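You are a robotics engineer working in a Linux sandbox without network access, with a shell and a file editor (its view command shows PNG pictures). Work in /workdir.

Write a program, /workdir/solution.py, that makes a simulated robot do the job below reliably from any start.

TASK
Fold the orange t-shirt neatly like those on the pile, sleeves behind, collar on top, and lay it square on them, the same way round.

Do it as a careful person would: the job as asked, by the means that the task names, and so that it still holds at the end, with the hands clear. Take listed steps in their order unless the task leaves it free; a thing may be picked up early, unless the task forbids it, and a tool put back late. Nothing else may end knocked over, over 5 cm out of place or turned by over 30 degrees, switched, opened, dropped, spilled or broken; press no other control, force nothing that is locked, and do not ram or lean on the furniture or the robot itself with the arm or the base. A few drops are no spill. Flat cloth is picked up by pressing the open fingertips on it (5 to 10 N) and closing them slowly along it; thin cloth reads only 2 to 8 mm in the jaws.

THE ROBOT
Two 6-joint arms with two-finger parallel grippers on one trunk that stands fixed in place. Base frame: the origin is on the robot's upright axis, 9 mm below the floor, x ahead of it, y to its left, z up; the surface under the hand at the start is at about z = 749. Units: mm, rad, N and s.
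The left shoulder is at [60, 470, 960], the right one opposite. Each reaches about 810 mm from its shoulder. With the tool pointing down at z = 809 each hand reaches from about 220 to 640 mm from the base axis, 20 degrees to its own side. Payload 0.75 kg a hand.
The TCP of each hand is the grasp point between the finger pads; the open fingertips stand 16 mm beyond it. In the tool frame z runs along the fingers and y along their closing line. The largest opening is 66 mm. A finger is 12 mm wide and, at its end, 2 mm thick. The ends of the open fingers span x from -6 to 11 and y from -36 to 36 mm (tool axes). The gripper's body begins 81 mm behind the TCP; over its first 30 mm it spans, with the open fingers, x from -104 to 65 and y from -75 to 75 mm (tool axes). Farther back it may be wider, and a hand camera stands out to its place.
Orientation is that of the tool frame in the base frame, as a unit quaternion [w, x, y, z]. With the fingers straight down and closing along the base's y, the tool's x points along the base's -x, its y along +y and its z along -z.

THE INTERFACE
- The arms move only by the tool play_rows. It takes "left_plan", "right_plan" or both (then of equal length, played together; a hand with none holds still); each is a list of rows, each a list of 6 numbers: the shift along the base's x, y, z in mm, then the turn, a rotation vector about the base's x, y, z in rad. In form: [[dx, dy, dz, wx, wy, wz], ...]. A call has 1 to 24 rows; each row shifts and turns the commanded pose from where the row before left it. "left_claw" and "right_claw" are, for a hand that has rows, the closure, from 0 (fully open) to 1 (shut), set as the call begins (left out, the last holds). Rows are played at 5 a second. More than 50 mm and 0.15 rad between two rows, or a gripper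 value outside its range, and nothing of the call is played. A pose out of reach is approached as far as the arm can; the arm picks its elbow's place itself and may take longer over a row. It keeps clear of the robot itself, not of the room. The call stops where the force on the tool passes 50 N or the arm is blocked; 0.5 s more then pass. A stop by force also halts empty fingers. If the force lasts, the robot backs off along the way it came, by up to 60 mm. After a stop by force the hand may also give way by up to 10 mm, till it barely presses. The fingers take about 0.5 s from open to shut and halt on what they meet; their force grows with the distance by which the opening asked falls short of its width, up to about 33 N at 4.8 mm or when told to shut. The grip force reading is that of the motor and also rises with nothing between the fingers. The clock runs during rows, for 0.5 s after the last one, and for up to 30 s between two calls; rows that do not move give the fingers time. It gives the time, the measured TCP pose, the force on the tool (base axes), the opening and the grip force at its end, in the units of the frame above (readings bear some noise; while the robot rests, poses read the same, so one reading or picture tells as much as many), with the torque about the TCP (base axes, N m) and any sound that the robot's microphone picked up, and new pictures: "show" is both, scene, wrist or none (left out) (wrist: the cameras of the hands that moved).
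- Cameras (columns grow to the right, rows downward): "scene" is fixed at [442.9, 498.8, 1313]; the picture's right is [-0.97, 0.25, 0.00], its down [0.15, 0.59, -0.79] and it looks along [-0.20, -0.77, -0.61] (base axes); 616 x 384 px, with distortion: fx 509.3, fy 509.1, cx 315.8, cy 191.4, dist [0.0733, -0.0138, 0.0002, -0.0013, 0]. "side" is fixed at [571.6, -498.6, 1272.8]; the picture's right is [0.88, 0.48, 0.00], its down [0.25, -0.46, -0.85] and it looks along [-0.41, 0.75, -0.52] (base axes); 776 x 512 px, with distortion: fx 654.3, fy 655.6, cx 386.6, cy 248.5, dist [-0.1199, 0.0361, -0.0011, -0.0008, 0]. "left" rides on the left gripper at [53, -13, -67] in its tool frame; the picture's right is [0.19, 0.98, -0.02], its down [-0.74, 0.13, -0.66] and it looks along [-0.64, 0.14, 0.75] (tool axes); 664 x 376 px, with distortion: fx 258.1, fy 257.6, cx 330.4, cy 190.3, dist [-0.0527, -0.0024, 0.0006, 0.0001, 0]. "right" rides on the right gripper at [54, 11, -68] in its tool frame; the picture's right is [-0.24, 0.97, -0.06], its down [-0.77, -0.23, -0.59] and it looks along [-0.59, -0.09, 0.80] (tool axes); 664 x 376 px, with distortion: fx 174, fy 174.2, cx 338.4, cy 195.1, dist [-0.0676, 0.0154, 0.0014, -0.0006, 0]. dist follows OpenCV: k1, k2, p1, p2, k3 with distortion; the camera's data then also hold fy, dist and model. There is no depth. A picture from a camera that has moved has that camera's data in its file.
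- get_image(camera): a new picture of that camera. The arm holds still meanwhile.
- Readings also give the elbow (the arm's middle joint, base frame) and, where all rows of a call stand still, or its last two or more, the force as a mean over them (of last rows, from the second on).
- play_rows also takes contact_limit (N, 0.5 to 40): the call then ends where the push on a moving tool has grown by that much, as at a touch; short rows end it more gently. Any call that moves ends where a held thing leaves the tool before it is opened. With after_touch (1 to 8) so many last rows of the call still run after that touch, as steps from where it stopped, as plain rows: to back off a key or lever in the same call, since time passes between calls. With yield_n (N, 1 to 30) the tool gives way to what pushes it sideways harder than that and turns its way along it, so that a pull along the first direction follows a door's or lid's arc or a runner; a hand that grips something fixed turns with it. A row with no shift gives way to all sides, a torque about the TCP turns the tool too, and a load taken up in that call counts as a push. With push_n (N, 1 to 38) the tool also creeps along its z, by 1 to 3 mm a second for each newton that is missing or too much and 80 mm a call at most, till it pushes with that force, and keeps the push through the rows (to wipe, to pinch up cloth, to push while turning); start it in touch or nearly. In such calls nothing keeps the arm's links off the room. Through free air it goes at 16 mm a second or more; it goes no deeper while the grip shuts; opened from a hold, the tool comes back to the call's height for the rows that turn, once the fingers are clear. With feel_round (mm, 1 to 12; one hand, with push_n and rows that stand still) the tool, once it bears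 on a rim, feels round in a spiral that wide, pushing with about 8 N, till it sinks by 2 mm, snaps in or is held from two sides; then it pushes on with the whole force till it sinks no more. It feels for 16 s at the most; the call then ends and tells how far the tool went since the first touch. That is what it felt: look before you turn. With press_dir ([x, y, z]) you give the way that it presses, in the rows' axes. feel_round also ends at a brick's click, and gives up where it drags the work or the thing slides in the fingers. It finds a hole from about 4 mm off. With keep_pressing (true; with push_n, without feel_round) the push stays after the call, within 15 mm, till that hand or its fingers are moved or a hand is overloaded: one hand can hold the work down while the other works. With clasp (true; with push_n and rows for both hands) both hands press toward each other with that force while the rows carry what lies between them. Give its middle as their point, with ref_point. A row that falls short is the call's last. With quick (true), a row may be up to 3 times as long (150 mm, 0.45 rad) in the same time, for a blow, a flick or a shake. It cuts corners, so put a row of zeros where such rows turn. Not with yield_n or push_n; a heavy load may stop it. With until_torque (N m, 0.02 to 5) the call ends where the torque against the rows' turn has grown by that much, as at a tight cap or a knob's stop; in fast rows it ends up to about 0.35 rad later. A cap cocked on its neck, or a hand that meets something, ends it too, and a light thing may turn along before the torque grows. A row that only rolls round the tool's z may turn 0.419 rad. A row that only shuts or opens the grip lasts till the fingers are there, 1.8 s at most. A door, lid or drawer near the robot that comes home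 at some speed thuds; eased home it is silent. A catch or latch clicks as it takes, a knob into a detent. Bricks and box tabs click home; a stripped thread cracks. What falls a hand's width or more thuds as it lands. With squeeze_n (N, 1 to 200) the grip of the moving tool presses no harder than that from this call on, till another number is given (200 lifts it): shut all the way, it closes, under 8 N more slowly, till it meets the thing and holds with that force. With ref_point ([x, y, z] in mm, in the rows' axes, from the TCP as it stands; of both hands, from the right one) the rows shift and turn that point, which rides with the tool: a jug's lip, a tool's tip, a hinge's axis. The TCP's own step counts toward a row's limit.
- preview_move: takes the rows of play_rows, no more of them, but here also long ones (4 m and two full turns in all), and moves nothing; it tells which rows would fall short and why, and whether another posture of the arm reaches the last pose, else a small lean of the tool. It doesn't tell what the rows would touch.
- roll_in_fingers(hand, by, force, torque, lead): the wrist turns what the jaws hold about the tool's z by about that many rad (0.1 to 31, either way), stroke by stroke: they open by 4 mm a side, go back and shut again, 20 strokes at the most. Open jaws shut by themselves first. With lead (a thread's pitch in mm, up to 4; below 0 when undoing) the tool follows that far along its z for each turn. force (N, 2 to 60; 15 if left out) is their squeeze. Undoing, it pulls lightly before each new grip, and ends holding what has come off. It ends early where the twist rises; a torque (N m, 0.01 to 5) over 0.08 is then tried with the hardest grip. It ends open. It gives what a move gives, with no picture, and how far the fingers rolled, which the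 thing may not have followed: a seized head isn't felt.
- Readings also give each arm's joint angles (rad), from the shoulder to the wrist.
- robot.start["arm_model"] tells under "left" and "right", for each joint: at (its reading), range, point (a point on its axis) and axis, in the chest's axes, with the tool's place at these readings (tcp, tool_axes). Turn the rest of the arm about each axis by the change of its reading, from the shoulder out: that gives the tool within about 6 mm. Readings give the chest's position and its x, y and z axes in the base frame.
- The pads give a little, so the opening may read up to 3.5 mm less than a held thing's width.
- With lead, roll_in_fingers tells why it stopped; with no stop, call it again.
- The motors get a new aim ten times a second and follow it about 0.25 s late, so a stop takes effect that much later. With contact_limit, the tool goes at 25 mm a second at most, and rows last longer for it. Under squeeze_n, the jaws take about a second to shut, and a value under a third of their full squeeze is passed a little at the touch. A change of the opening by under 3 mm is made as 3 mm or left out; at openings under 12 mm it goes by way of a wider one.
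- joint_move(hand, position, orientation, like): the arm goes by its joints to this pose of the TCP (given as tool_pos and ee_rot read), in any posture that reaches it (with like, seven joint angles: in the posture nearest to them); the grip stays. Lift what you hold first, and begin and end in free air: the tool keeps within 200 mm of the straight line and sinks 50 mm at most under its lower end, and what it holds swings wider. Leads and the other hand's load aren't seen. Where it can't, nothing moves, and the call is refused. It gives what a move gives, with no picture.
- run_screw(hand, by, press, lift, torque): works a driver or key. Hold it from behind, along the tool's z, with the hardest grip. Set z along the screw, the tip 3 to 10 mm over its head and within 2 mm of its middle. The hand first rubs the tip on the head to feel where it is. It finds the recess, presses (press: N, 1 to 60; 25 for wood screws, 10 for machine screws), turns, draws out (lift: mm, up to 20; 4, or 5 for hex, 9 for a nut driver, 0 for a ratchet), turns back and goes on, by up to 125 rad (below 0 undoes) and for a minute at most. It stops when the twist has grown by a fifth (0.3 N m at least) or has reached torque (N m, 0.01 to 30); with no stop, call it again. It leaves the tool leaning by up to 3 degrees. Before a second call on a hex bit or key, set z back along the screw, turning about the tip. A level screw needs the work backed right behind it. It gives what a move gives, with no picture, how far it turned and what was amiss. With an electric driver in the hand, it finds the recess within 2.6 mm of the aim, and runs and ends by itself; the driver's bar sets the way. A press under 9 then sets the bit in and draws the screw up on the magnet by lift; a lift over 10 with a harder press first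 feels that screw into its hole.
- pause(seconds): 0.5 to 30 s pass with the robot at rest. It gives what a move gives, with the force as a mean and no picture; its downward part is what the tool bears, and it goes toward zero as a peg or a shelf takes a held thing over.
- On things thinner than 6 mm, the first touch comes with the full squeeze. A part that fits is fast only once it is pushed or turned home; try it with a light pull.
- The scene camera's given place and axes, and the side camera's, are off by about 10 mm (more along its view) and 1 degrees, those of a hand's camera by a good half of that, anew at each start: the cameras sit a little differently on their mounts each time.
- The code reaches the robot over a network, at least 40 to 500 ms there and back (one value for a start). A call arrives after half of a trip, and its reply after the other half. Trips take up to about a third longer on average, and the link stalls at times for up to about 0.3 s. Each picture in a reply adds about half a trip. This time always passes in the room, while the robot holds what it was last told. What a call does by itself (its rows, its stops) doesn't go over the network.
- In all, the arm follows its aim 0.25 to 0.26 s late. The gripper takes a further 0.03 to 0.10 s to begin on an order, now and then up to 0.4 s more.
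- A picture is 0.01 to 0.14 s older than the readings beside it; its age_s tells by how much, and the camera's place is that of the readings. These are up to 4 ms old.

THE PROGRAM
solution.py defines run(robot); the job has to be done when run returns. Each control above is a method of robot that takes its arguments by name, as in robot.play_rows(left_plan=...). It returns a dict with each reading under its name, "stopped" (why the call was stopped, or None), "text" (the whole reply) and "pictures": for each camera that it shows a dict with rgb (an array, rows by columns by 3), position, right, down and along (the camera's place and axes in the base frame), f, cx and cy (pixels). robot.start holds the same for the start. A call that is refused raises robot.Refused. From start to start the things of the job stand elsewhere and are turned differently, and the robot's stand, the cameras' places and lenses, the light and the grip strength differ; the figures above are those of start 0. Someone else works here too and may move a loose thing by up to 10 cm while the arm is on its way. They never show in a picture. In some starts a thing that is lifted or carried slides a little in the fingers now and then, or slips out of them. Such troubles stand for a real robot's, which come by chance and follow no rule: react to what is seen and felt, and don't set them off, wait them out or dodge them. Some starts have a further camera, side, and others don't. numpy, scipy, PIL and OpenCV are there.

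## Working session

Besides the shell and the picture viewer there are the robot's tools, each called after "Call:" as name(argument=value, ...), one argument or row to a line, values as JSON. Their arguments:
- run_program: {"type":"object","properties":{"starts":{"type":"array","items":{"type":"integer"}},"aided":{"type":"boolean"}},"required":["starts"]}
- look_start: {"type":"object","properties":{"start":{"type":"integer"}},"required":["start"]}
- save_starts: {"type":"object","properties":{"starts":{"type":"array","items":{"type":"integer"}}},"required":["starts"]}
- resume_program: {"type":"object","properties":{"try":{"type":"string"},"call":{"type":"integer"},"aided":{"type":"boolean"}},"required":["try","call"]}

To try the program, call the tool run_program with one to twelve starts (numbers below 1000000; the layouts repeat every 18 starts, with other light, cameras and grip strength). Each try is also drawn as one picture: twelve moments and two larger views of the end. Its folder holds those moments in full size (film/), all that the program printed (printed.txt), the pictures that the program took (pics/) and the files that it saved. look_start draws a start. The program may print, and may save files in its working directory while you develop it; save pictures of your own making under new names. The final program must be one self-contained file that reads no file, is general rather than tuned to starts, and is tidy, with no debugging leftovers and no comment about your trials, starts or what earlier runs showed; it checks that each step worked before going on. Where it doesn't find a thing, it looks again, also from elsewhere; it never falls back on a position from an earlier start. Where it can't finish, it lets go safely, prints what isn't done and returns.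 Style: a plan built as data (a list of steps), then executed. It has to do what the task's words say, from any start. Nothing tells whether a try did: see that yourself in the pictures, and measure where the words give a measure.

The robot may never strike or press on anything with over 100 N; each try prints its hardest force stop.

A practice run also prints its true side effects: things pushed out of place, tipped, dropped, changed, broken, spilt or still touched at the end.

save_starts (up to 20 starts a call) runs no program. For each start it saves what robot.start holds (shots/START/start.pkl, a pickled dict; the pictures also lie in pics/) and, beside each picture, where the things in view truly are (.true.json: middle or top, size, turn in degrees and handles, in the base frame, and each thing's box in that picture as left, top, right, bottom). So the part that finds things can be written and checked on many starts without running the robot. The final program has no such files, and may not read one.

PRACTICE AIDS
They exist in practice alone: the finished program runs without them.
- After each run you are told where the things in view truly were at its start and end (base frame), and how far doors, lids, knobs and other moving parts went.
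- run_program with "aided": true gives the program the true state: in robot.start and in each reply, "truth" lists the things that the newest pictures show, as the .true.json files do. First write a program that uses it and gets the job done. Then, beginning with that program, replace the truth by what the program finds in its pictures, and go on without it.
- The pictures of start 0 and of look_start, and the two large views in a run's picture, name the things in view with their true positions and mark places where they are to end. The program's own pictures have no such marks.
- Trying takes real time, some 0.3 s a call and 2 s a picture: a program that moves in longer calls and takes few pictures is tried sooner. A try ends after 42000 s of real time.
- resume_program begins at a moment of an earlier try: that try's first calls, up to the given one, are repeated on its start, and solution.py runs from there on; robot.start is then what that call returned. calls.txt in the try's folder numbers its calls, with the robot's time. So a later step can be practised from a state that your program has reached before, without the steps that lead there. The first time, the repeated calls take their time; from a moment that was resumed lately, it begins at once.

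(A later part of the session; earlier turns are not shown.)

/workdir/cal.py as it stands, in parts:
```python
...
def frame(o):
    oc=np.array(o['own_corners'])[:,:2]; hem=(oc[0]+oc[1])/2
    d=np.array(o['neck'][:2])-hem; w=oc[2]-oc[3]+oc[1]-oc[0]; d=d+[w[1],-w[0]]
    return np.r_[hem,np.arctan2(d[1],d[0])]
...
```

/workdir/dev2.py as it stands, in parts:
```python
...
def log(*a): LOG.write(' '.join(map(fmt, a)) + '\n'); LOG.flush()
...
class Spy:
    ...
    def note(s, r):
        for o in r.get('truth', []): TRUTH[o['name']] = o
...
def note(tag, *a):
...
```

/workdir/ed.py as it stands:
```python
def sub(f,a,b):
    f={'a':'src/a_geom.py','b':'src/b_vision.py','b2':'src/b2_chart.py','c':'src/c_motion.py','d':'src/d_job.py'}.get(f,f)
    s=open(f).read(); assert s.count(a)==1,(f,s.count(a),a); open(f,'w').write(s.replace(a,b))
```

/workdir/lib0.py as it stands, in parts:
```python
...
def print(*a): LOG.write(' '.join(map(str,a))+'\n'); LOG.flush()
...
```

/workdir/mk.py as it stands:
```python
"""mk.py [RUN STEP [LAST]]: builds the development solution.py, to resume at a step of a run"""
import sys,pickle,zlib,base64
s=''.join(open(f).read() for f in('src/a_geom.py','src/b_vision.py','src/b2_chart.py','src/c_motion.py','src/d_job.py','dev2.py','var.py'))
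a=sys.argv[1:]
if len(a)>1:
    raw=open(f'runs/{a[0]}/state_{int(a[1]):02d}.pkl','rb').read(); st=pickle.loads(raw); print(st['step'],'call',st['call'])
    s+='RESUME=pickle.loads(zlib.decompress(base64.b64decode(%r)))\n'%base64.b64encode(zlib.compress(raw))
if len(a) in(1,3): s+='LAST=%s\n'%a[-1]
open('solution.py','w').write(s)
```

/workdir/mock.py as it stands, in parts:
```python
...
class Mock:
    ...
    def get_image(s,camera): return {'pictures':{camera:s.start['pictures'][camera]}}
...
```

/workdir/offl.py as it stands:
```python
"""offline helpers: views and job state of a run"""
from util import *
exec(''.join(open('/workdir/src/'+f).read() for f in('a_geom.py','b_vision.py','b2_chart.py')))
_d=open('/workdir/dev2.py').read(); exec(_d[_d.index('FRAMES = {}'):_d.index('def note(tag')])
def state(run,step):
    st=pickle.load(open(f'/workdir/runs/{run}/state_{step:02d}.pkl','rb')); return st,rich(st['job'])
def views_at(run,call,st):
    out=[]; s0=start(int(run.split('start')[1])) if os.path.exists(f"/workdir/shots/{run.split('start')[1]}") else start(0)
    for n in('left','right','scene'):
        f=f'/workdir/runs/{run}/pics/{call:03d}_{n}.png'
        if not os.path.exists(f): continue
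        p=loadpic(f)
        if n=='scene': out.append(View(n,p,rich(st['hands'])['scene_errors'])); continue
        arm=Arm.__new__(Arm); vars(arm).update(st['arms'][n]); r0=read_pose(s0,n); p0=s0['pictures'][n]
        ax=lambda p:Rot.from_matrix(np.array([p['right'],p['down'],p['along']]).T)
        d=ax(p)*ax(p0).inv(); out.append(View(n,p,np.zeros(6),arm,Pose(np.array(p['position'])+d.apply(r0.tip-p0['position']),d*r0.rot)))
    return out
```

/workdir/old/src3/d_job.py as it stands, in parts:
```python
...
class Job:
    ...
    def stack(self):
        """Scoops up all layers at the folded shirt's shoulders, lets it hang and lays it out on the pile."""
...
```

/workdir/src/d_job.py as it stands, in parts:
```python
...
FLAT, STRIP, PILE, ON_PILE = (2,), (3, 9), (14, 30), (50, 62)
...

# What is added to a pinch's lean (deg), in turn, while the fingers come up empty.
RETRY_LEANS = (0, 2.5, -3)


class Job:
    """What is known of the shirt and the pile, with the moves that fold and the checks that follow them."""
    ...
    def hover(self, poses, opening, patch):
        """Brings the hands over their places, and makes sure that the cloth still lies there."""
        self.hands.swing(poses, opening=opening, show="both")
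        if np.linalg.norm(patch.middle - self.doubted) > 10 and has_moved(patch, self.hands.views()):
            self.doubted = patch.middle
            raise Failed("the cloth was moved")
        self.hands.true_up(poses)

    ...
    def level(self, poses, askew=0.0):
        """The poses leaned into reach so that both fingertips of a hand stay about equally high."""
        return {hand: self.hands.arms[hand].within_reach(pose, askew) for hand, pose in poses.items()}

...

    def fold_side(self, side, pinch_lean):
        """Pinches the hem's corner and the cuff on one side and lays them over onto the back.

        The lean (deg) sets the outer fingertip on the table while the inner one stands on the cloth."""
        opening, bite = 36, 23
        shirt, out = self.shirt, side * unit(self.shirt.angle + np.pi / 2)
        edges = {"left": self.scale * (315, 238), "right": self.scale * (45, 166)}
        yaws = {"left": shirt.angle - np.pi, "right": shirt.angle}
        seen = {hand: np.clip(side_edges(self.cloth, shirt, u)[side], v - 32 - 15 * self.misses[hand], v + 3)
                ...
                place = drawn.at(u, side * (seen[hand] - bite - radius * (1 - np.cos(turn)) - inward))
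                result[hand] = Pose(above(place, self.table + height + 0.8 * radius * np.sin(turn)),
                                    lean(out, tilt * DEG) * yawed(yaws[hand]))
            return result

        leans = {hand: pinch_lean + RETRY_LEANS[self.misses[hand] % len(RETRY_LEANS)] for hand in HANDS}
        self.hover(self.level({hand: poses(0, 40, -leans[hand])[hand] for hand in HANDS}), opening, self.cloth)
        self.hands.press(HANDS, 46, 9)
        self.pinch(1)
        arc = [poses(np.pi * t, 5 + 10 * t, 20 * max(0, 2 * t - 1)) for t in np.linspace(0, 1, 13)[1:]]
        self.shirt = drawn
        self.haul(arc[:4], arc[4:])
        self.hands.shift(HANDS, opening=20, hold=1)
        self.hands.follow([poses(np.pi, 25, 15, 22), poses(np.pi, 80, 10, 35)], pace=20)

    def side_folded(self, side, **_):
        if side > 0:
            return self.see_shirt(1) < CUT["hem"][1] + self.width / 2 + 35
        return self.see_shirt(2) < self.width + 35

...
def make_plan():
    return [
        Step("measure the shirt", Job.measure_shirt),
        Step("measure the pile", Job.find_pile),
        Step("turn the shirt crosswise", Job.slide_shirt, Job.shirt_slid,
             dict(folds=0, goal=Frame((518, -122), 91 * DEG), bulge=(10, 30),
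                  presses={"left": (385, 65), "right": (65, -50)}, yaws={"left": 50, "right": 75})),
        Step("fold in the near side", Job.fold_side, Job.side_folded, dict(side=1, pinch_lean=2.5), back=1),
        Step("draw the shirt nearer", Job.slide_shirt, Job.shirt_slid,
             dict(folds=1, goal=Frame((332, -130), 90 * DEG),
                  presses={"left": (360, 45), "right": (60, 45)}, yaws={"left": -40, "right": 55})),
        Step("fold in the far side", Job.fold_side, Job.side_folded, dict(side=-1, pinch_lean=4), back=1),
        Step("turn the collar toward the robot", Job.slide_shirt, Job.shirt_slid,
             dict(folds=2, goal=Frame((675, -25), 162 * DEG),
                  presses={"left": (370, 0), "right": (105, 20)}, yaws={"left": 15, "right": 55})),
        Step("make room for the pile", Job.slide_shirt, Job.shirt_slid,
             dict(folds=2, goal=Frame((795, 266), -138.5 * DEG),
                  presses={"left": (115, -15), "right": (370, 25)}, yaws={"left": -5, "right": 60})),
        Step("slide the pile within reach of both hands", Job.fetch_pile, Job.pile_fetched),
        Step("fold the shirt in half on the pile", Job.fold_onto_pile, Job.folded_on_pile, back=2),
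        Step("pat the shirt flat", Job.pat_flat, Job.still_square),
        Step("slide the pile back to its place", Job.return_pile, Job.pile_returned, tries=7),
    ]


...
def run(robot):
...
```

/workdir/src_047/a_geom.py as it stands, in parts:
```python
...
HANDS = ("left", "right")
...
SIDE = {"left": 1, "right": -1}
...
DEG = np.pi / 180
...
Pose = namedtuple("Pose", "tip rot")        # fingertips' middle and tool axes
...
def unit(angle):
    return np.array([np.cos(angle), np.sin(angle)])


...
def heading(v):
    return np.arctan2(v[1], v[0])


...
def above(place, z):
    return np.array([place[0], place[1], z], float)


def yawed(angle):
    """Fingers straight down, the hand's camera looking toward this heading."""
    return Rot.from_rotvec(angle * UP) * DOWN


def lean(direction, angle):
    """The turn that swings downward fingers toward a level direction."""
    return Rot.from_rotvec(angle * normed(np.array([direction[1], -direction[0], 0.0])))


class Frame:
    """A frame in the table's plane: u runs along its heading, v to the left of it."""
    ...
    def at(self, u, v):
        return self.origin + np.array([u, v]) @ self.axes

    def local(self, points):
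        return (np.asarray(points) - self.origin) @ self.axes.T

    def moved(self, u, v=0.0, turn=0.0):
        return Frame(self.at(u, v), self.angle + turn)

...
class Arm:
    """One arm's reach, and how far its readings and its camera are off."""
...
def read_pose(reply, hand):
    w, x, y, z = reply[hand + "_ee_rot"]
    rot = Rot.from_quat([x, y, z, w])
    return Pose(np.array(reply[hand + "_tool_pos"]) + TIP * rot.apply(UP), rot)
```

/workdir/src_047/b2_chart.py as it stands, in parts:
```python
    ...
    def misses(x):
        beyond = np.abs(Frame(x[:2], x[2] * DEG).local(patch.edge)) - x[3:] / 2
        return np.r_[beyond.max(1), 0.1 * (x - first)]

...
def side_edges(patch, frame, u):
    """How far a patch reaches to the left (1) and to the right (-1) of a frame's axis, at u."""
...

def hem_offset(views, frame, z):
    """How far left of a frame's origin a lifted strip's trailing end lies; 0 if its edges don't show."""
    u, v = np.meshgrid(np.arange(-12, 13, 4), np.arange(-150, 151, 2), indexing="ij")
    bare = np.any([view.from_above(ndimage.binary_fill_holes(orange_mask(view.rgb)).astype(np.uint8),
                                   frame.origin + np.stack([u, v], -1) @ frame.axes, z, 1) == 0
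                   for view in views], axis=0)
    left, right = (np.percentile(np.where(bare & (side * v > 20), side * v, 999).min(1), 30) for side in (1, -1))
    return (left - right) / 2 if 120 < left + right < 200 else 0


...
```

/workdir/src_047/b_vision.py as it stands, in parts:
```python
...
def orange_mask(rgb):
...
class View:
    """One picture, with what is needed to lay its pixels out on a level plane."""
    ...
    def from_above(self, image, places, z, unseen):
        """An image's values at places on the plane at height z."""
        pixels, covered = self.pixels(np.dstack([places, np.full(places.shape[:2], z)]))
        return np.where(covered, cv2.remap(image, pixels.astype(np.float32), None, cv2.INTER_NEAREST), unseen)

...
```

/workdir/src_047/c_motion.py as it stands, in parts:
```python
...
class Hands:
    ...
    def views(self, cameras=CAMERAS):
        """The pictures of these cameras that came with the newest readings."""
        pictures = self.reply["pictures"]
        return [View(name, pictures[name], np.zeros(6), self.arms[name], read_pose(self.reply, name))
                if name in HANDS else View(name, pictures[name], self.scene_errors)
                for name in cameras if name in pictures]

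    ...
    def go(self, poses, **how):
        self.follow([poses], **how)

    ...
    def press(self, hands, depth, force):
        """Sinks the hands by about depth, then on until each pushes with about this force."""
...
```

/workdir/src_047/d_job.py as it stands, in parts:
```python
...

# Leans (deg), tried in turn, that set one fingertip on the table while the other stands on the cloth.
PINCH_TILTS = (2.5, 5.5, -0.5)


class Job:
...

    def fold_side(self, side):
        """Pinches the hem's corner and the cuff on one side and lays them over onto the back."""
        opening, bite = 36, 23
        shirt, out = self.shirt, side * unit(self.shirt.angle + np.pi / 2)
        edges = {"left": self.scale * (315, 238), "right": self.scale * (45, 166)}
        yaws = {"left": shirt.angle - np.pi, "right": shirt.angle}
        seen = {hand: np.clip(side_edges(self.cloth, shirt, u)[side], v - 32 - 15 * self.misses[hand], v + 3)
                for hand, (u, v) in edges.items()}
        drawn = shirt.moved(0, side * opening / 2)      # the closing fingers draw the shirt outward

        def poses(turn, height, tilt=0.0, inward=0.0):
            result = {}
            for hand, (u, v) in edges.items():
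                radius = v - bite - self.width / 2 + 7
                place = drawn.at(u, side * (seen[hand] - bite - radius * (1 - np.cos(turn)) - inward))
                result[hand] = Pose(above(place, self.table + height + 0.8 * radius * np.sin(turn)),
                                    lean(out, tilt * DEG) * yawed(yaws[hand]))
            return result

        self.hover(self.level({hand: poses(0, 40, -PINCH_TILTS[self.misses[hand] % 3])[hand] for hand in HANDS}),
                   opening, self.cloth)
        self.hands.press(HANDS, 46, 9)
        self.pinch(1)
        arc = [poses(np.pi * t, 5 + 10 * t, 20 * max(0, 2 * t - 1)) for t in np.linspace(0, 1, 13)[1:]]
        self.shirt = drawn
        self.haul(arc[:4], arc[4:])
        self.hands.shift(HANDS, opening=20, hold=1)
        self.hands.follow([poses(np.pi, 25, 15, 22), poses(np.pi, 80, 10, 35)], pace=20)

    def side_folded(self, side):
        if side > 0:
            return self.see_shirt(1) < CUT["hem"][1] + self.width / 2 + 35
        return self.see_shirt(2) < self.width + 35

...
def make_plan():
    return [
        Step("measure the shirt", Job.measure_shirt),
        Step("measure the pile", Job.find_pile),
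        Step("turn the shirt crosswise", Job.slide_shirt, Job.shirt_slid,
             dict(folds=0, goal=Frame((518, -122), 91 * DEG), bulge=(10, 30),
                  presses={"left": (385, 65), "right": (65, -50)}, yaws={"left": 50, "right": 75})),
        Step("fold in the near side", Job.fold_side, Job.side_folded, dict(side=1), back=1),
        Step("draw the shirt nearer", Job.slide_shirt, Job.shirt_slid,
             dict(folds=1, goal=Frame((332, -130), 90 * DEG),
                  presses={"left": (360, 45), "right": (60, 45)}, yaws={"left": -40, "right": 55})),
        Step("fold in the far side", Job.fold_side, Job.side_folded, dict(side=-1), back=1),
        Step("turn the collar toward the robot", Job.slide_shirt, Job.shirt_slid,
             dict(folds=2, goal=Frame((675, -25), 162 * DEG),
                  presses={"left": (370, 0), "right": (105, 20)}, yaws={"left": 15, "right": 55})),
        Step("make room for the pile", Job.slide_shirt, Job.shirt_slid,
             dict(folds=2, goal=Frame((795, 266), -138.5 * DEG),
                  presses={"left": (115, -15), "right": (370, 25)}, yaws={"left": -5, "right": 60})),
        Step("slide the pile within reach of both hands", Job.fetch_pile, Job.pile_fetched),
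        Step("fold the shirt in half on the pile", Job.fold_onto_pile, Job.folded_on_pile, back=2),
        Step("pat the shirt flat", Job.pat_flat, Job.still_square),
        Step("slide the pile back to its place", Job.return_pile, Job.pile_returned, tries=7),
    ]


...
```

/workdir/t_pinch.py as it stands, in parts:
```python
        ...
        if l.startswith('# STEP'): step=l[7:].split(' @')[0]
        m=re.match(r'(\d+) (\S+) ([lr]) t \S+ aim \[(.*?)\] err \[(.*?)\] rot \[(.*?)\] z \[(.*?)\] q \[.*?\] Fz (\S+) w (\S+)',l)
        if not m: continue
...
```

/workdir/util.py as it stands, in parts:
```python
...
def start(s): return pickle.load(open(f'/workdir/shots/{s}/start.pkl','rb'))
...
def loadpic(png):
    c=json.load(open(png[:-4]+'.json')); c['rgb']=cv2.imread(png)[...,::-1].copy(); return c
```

View /workdir/runs/049_start71/film.png

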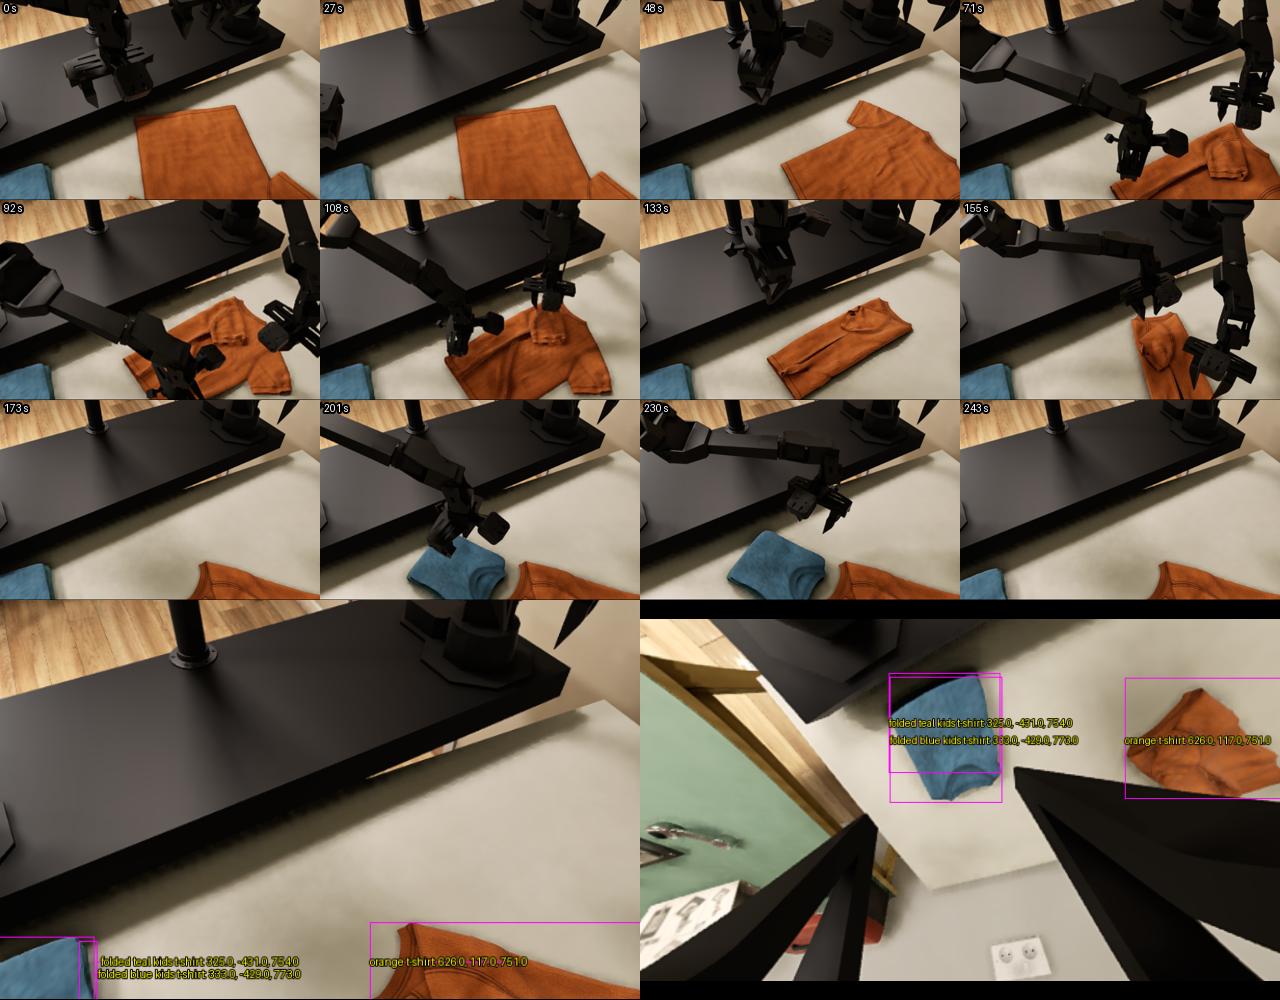

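```bash
cd /workdir && grep -E "^(79|80|84|85) " runs/049_start71/log.txt | cut -c1-170; cat > t_fetch.py <<'EOF'
import glob,re,sys,numpy as np
R=[]
for d in sorted(sum((glob.glob(f'runs/{r}_*/log.txt') for r in sys.argv[1:]),[])):
    L=open(d).read().split('STEP slide the pile within')
    if len(L)<2: continue
    L=L[1]; p=re.search(r'# pile Box\((\S+),(\S+) (\S+)°',L); f=re.search(r'# fetched Box\((\S+),(\S+) (\S+)° \S+ \[(.*?)\] (\S+)',L)
    F=re.findall(r'fetch_pile\S* r .*?err \[(.*?)\].*?Fz (\S+)',L)
    R.append([float(f[3])-float(f[5])-float(p[3]),*map(float,f[4].split()),float(f[5]),float(F[-3][1]),float(F[-2][1]),float(F[-2][0].split()[2])])
R=np.array(R); np.set_printoptions(suppress=True,precision=1,linewidth=200); print('turn du dv dang F0 F1 ez'); print(R.mean(0),R.std(0)); print(R[np.argsort(R[:,3])][[0,1,2,3,4,5,-3,-2,-1]]); print(np.polyfit(R[:,0],R[:,3],1)*[100,1])
EOF
python t_fetch.py 042 043 044 045 046 048 049
cat > var.py <<'EOF'
def variant(k):
    return {}
_pinch = Job.pinch
def pinch(s, *a):
    s.hands.robot.get_image(camera='left')
    try: _pinch(s, *a)
    finally: s.hands.robot.get_image(camera='left')
Job.pinch = pinch
EOF
python mk.py 049_start61 4 5
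```

```text
79 fetch_pile<attempt r t 178.8 aim [ 313. -417.  766.] err [ 2.3  2.1 15.8] rot [-0.6 -0.2 -0.1] z [   0.    0. -100.] q [-1. 30. 22.] Fz 3.3 w 66.0   1036
80 fetch_pile<attempt<execu r t 182.9 aim [357. -83. 766.] err [  2.8 -10.6   7. ] rot [-0.1 -0.5 -1.2] z [   0.    0. -100.] q [-0. 52. 13.] Fz 2.0 w 66.0   1049
84 fetch_pile<attempt r t 191.9 aim [ 366. -124.  766.] err [-0.3  3.6 11.7] rot [-0.6 -0.3 -0.3] z [   0.    0. -100.] q [-1. 51. 24.] Fz 2.1 w 66.0   1063
85 fetch_pile<attempt<execu r t 194.3 aim [350. -82. 766.] err [ 2.7 -6.   6. ] rot [-0.5 -0.2 -1.4] z [   0.    0. -100.] q [-0. 53. 15.] Fz 2.3 w 66.0   1072
turn du dv dang F0 F1 ez
[33.5 -2.1 -2.9 -0.8  4.7  4.   3.7] [22.2  2.5  3.9  1.9  0.9  1.3  1.6]
[[ 46.7  -8.2 -24.  -12.4   3.3   2.    7. ]
 [ 29.9   1.9 -13.1  -3.4   2.    2.5  11. ]
 [ 33.2  -1.8  -1.2  -3.1   4.4   3.5   3.2]
 [ -1.9  -4.3  -5.7  -3.    4.3   2.3   3.9]
 [ 33.5  -2.4  -6.5  -2.8   4.    5.    3.3]
 [ 51.6   0.7  -9.6  -2.7   3.2   1.7  10.5]
 [ 32.3  -5.1  -1.    2.1   5.1   3.9   3.5]
 [ 32.1  -4.2  -2.9   2.2   4.8   2.7   3.4]
 [ 31.5  -7.5  -2.4   2.2   4.7   4.    4.7]]
[ 0.3 -0.9]
draw the shirt nearer call 50
```

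```bash
cd /workdir && python mk.py 049_start61 3 5
```

```text
fold in the near side call 14
```

Call:
resume_program(
  try="049_start61",
  call=14,
  aided=true,
)

```text
start 61: the program ran to its end; ended at 131 s after 54 calls; force stops 0; side effects: none; picture: runs/050_start61/film.png
truly, at the start (base frame, mm): orange t-shirt middle [428.0, 58.0, 741.0], its own corners (two of the hem, then the upper outer ends) [[202.0, -117.0, 741.0], [190.0, 216.0, 741.0], [533.0, 314.0, 742.0], [551.0, -190.0, 742.0]], the middle of its top edge [630.0, 65.0, 741.0], 100% lying open; folded blue kids t-shirt middle [352.0, -408.0, 769.0]; folded teal kids t-shirt middle [345.0, -404.0, 749.0]
truly, at the end (base frame, mm): orange t-shirt middle [366.0, 95.0, 746.0], its own corners (two of the hem, then the upper outer ends) [[385.0, -127.0, 754.0], [367.0, -127.0, 758.0], [412.0, 197.0, 758.0], [309.0, 200.0, 763.0]], the middle of its top edge [363.0, 292.0, 741.0], 47% lying open; folded blue kids t-shirt middle [352.0, -408.0, 769.0]; folded teal kids t-shirt middle [345.0, -404.0, 749.0]
truly, parts that move: socket switch turns from -7 (shut) to 7 (open) degrees: -7 at the start, -7 to -7 on the way, -7 at the end; second socket switch turns from -7 (shut) to 7 (open) degrees: 7 at the start, 7 to 7 on the way, 7 at the end
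The orange shirt lies folded on the pile.
```

```bash
cd /workdir && grep -E "pinch\S* l|TROUBLE" runs/050_start61/log.txt | cut -c1-150; cat > pp.py <<'EOF'
"""pp.py RUNGLOB: left pictures taken alone (before/after a pinch)"""
import cv2,glob,sys,os,numpy as np
ims=[]
for d in sorted(glob.glob(f'runs/{sys.argv[1]}*')):
  fs=[f for f in sorted(glob.glob(d+'/pics/*_left.png')) if not os.path.exists(f.replace('left','right'))]
  for f in fs[int(sys.argv[2]):int(sys.argv[3])]:
    im=cv2.imread(f); h,w=im.shape[:2]; im=cv2.resize(im[h//6:h*3//4,w//4:w*3//4],(330,210),interpolation=cv2.INTER_AREA); cv2.putText(im,d.split('start')[1]+':'+f.split('/')[-1][:3],(3,16),0,0.55,(255,0,0),2); ims.append(im)
while len(ims)%4: ims.append(ims[0]*0)
cv2.imwrite('v/m.png',np.vstack([np.hstack(ims[i:i+4]) for i in range(0,len(ims),4)]))
EOF
python pp.py 050 0 99
```

```text
19 shift<pinch l t 49.1 aim [287. 217. 733.] err [ 2.9 -2.2  8.1] rot [-0.6 -0.5 -0.7] z [   4.   -0. -100.] q [ -5.  30. -36.] Fz 10.1 w 2.3   83
35 shift<pinch l t 76.9 aim [579. 193. 733.] err [ 4.6 -2.3  8.8] rot [-1.2 -0.9  0. ] z [ -6. -29. -96.] q [ 18.  67. -69.] Fz 8.1 w 0.0   189
# TROUBLE the fingers closed on nothing @36 t77
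# TROUBLE check @41 t86
51 shift<pinch l t 104.5 aim [575. 196. 733.] err [ 5.2 -3.5  8.8] rot [-1.3 -0.7  0.4] z [-10. -30. -95.] q [ 20.  69. -68.] Fz 9.0 w 0.0   298
# TROUBLE the fingers closed on nothing @52 t104
# TROUBLE check @57 t113
62 shift<pinch l t 121.8 aim [579. 196. 733.] err [ 5.3 -3.5  7.5] rot [-1.  -0.9 -0.2] z [ -1. -16. -99.] q [  8.  66. -61.] Fz 8.3 w 2.9   363
```

View /workdir/v/m.png

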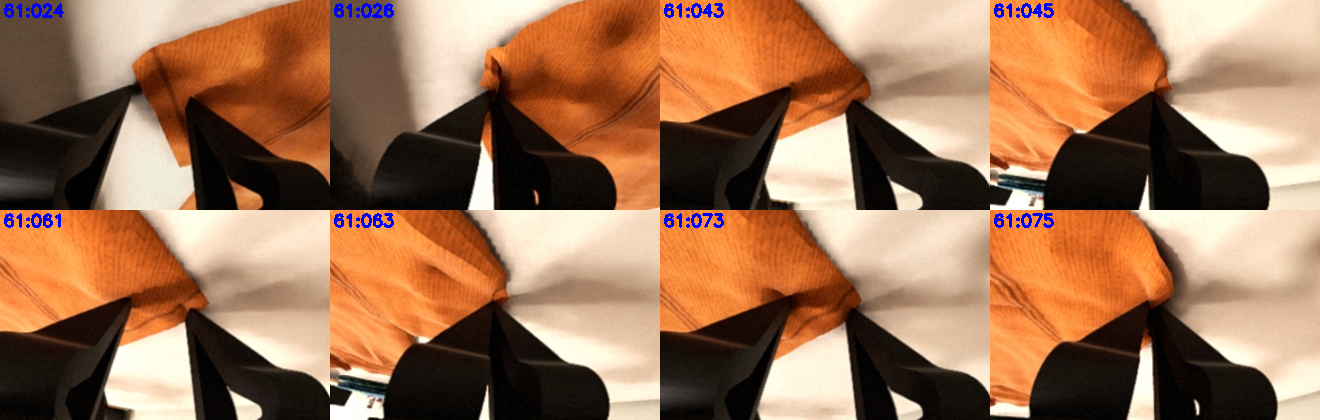

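```bash
cd /workdir && cat > t_clr.py <<'EOF'
from offl import *
import sys,re
np.set_printoptions(suppress=True,precision=1,linewidth=200)
def view(run,k,n,st):
    p=loadpic(f'runs/{run}/pics/{k}_{n}.png'); p0=loadpic(f'runs/{run}/pics/000_{n}.png'); s0=start(int(run.split('start')[1])%18)
    arm=Arm.__new__(Arm); vars(arm).update(st['arms'][n]); r0=read_pose(s0,n)
    ax=lambda p:Rot.from_matrix(np.array([p['right'],p['down'],p['along']]).T); d=ax(p)*ax(p0).inv()
    return View(n,p,np.zeros(6),arm,Pose(np.array(p['position'])+d.apply(r0.tip-p0['position']),d*r0.rot))
R={}
for d in sorted(sum((glob.glob(f'runs/{r}_*') for r in sys.argv[1:]),[])):
    L=open(d+'/log.txt').read()
    for step,side,name in((3,1,'near'),(5,-1,'far')):
        st,job=state(d[5:],step); part=L.split('STEP fold in the '+name)[-1]; sh=job['shirt']
        t=float(re.search(r' t (\S+) aim',part)[1])
        aims={h:np.array(re.search(h[0]+r' t \S+ aim \[(.*?)\]',part)[1].split(),float) for h in HANDS}
        ks=[f.split('/')[-1][:3] for f in sorted(glob.glob(d+'/pics/*_scene.json')) if os.path.exists(f.replace('scene','left'))]
        ks=[k for k in ks if all(np.linalg.norm(np.array(json.load(open(f'{d}/pics/{k}_{h}.json'))['position'])-aims[h]-[0,SIDE[h]*65,70])<60 for h in HANDS)]
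        for h,(u,v) in{"left": job['scale']*(315,238),"right": job['scale']*(45,166)}.items():
            V=view(d[5:],ks[-1],h,st); uu,vv=np.meshgrid(u+np.arange(-8,9,4.),v+np.arange(-60,41.),indexing='ij')
            m=V.from_above(ndimage.binary_fill_holes(orange_mask(V.rgb)).astype('u1'),sh.origin+np.stack([uu,side*vv],-1)@sh.axes,job['table']+2,0)
            e=np.median((vv*m).max(1)); s=side_edges(job['cloth'],sh,u)[side]; a=side*sh.local(aims[h][:2])[1]
            R.setdefault((name,h),[]).append([s-v,e-v,e-s,a+18-e])
            if a+18-e<6: print(d[5:],name,h,np.array(R[name,h][-1]))
print('seen-model hover-model hover-seen clearance')
for k,v in R.items(): print(k,np.mean(v,0),np.std(v,0),np.min(v,0),np.max(v,0))
EOF
python t_clr.py 046 048 049
```

```text
046_start0 far left [ 7.4 14.   6.6  2.4]
046_start16 far left [ 6.4 19.  12.6 -2.7]
046_start21 far left [ 8.6 14.   5.4  1.6]
046_start22 far left [ 7.4 16.   8.6  0.3]
046_start24 far left [ 4.7 11.   6.3  4.6]
046_start26 far right [ 9.4 16.   6.6  0.4]
046_start27 far left [14.1 15.   0.9  1.1]
046_start28 far left [ 2.7 13.  10.3  2.7]
046_start29 far right [ 6.2 14.   7.8  2.2]
046_start30 far left [ 4.3 19.  14.7 -2.9]
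046_start31 far left [ 6.3 19.  12.7 -2.8]
048_start37 far left [20.2 19.  -1.2 -2.8]
048_start38 far left [12.9 19.   6.1 -3.2]
048_start38 far right [ 5.9 13.   7.1  3. ]
048_start41 far left [ 2.3 17.  14.7 -1.8]
048_start43 far left [13.1 11.  -2.1  5.1]
048_start45 far left [12.2 16.   3.8  0.1]
048_start48 far left [ 4.3 24.  19.7 -7.7]
048_start51 far left [ 9. 16.  7. -0.]
048_start57 far left [ 6.7 15.   8.3  0.7]
048_start62 far left [ 5. 11.  6.  5.]
048_start62 far right [ 5.9 12.   6.1  4.1]
048_start64 far left [ 5.5 20.  14.5 -3.5]
048_start65 far left [ 6.7 13.   6.3  2.7]
048_start65 far right [ 4.6 13.   8.4  2.6]
048_start67 far left [ 5.2 20.  14.8 -3.8]
049_start54 far left [ 3.3 22.  18.7 -5.7]
049_start55 far left [ 7.3 16.   8.7  0.3]
049_start55 far right [0.3 9.  8.7 4.5]
049_start56 far left [ 4.8 20.  15.2 -4.2]
049_start56 far right [-3.4  4.   7.4  5.5]
049_start59 far left [16. 11. -5.  5.]
049_start60 far left [ 4.6 11.   6.4  4.6]
049_start61 far left [ 6.9 19.  12.1 -3.2]
049_start63 far left [ 7.6 11.   3.4  4.6]
049_start66 far left [18.8 16.  -2.8 -0.2]
049_start68 far left [ 8.2 15.   6.8  1.2]
049_start70 far left [ 3.4 18.  14.6 -1.6]
seen-model hover-model hover-seen clearance
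('near', 'left') [ 1.1 -0.1 -1.2 13.8] [3.1 4.6 3.9 3.9] [ -7.9 -11.  -11.9   6.5] [ 6.3  7.   6.4 24.8]
('near', 'right') [-7.7 -6.7  1.1 12. ] [5.3 6.3 2.5 2.6] [-35.7 -37.   -5.3   6.1] [-3.4  3.   7.2 18.5]
('far', 'left') [2.8 8.2 5.3 2.9] [31.7 41.9 12.3 13.1] [-182.6 -238.4  -55.8   -7.7] [20.2 24.  19.7 76.6]
('far', 'right') [-0.7  0.9  1.6 10.5] [19.5 28.5  9.4  9.4] [-115.2 -166.3  -51.1    0.4] [ 9.4 16.   8.7 61.5]
```

```bash
cd /workdir && cat >> t_clr.py <<'EOF'
F=[]
for d in sorted(sum((glob.glob(f'runs/{r}_*') for r in sys.argv[1:]),[])):
    pics,T,z=pickle.load(open(f'{d}/look_5strip.pkl','rb')); o=T['orange t-shirt']; c=np.array(o['corners'])[:,:2]; n=np.array(o['neck'][:2])
    c=c[np.argsort(np.linalg.norm(c-n,axis=1))]; G=Frame(n,heading(c[:2].mean(0)-c[2:].mean(0))); l=G.local(c)[:,1]; oc=G.local(np.array(o['own_corners'])[:,:2])[:,1]
    F.append([l[:2].max(),166-(l[2:].max()-oc[1]),-l[:2].min(),166-(oc[0]-l[2:].min()),-oc[2],oc[3]])
F=np.array(F); print('fold: near nape, near hem, far nape, far hem, tips',F.mean(0),F.std(0))
for i,(k,v) in enumerate(R.items()):
    v=np.array(v); ok=np.abs(v[:,1])<40; print(k,'slope',np.polyfit(v[ok,3],F[ok,i],1).round(2).tolist(),'r %.2f'%np.corrcoef(v[ok,3],F[ok,i])[0,1], 'tip r %.2f'%np.corrcoef(v[ok,3],F[ok,4+i//2])[0,1])
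EOF
sed -i 's/if a+18-e<6: print/if 0: print/' t_clr.py; python t_clr.py 046 048 049 | tail -5
```

```text
fold: near nape, near hem, far nape, far hem, tips [77.6 97.4 79.9 94.8 51.8 56.2] [ 6.9  3.3  8.2  3.7 11.7 12.4]
('near', 'left') slope [0.12, 75.85] r 0.07 tip r -0.22
('near', 'right') slope [0.24, 94.49] r 0.19 tip r -0.05
('far', 'left') slope [-0.13, 79.82] r -0.07 tip r 0.20
('far', 'right') slope [0.05, 94.52] r 0.05 tip r 0.25
```

```bash
cd /workdir && grep -h -E "^[0-9]+ fetch_pile<attempt r" runs/04[2-9]*/log.txt | awk '{ if (match($0,/Fz [0-9.-]+/)) {f=substr($0,RSTART+3,RLENGTH-3)}; match($0,/err \[[^]]*\]/); n=split(substr($0,RSTART+5,RLENGTH-6),a," "); if (a[3]>0) print a[3], f}' | sort -n | awk '{printf "%s/%s ", $1,$2}' | cut -c1-1200
python - <<'EOF'
from ed import sub
sub('b2','''def hem_offset(views, frame, z):
    """How far left of a frame's origin a lifted strip's trailing end lies; 0 if its edges don't show."""
    u, v = np.meshgrid(np.arange(-12, 13, 4), np.arange(-150, 151, 2), indexing="ij")
    bare = np.any([view.from_above(ndimage.binary_fill_holes(orange_mask(view.rgb)).astype(np.uint8),
                                   frame.origin + np.stack([u, v], -1) @ frame.axes, z, 1) == 0
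                   for view in views], axis=0)
''','''def orange_across(view, frame, v, z):
    """Where a view allows orange cloth at height z, at each v on a few lines across a frame's origin."""
    places = frame.origin + np.stack(np.meshgrid(np.arange(-12, 13, 4), v, indexing="ij"), -1) @ frame.axes
    return view.from_above(ndimage.binary_fill_holes(orange_mask(view.rgb)).astype(np.uint8), places, z, 1) > 0


def edge_offset(view, frame, side, z):
    """How far beyond a frame's origin the shirt's edge lies on one side; 0 if it doesn't show near there."""
    outward = np.arange(-30, 31)
    edge = np.median(np.where(orange_across(view, frame, side * outward, z), outward, outward[0]).max(1))
    return edge if outward[0] < edge < outward[-1] else 0


def hem_offset(views, frame, z):
    """How far left of a frame's origin a lifted strip's trailing end lies; 0 if its edges don't show."""
    v = np.arange(-150, 151, 2)
    bare = ~np.all([orange_across(view, frame, v, z) for view in views], axis=0)
''')
sub('d','''# What is added to a pinch's lean (deg), in turn, while the fingers come up empty.
RETRY_LEANS = (0, 2.5, -3)
''','''# Leans (deg), tried in turn, that set one fingertip on the table while the other stands on the cloth.
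PINCH_TILTS = (2.5, 0, 5)
''')
s=open('src/d_job.py').read(); a=s.index('    def fold_side('); b=s.index('        self.pinch(1)')
s=s[:a]+'''    def fold_side(self, side):
        """Pinches the hem's corner and the cuff on one side and lays them over onto the back."""
        opening, bite = 36, 23
        shirt, out = self.shirt, side * unit(self.shirt.angle + np.pi / 2)
        edges = {"left": self.scale * (315, 238), "right": self.scale * (45, 166)}
        yaws = {"left": shirt.angle - np.pi, "right": shirt.angle}
        seen = {hand: np.clip(side_edges(self.cloth, shirt, u)[side], v - 32 - 15 * self.misses[hand], v + 3)
                for hand, (u, v) in edges.items()}
        beyond = dict.fromkeys(HANDS, 0)                # how much farther out the edges prove from close by
        drawn = shirt.moved(0, side * opening / 2)      # the closing fingers draw the shirt outward

        def poses(turn, height, tilt=0.0, inward=0.0):
            result = {}
            for hand, (u, v) in edges.items():
                crease = seen[hand] - v + self.width / 2 - 7
                radius = seen[hand] + beyond[hand] - bite - crease
                place = drawn.at(u, side * (crease + radius * np.cos(turn) - inward))
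                result[hand] = Pose(above(place, self.table + height + 0.8 * radius * np.sin(turn)),
                                    lean(out, tilt * DEG) * yawed(yaws[hand]))
            return result

        def astride(height):
            return self.level({hand: poses(0, height, -PINCH_TILTS[self.misses[hand] % 3])[hand] for hand in HANDS})

        self.hover(astride(40), opening, self.cloth)
        for view in self.hands.views(HANDS):
            edge = shirt.moved(edges[view.name][0], side * seen[view.name])
            beyond[view.name] = edge_offset(view, edge, side, self.table + FLAT[0])
        note("moved beyond", *beyond.values())
        self.hands.go(astride(28))
        self.hands.press(HANDS, 34, 9)
'''+s[b:]
open('src/d_job.py','w').write(s)
sub('d','def side_folded(self, side, **_):','def side_folded(self, side):')
sub('d','dict(side=1, pinch_lean=2.5)','dict(side=1)')
sub('d','dict(side=-1, pinch_lean=4)','dict(side=-1)')
EOF
```

```text
5.6/4.3 5.6/4.7 5.6/5.8 6.2/5.8 6.4/5.7 6.5/4.3 6.5/5.8 6.6/5.4 6.8/4.9 6.9/6.2 7.1/5.5 7.1/6.2 7.2/5.0 7.5/4.8 7.6/5.7 7.7/5.3 7.7/5.4 7.8/5.0 7.9/4.5 7.9/5.1 7.9/5.2 8.2/7.0 8.3/5.6 8.4/4.3 8.5/3.1 8.5/4.9 8.5/6.9 8.6/4.8 8.6/5.3 8.7/4.3 8.7/5.2 8.8/5.3 8.9/4.2 8.9/4.4 8.9/4.5 8.9/5.1 9./3.4 9./3.6 9./4.1 9./4.6 9.1/3.6 9.1/4.6 9.1/4.7 9.2/4.6 9.2/4.8 9.2/5.0 9.3/4.6 9.3/4.8 9.3/4.9 9.3/5.6 9.5/3.8 9.6/3.4 9.6/3.8 9.6/4.5 9.6/4.6 9.6/4.7 9.6/4.7 9.8/3.9 9.9/2.0 9.9/4.6 10./4.4 10./5.1 10.1/3.1 10.1/4.7 10.2/4.3 10.5/4.3 10.5/4.4 10.6/2.6 10.6/4.0 10.7/5.2 10.8/4.3 10.8/4.3 10.8/4.8 10.8/4.8 10.8/4.9 10.9/3.1 11./4.8 11.2/5.0 11.5/4.8 11.7/2.1 11.9/2.4 15./2.0 15.8/3.3 18.5/3.2 
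```

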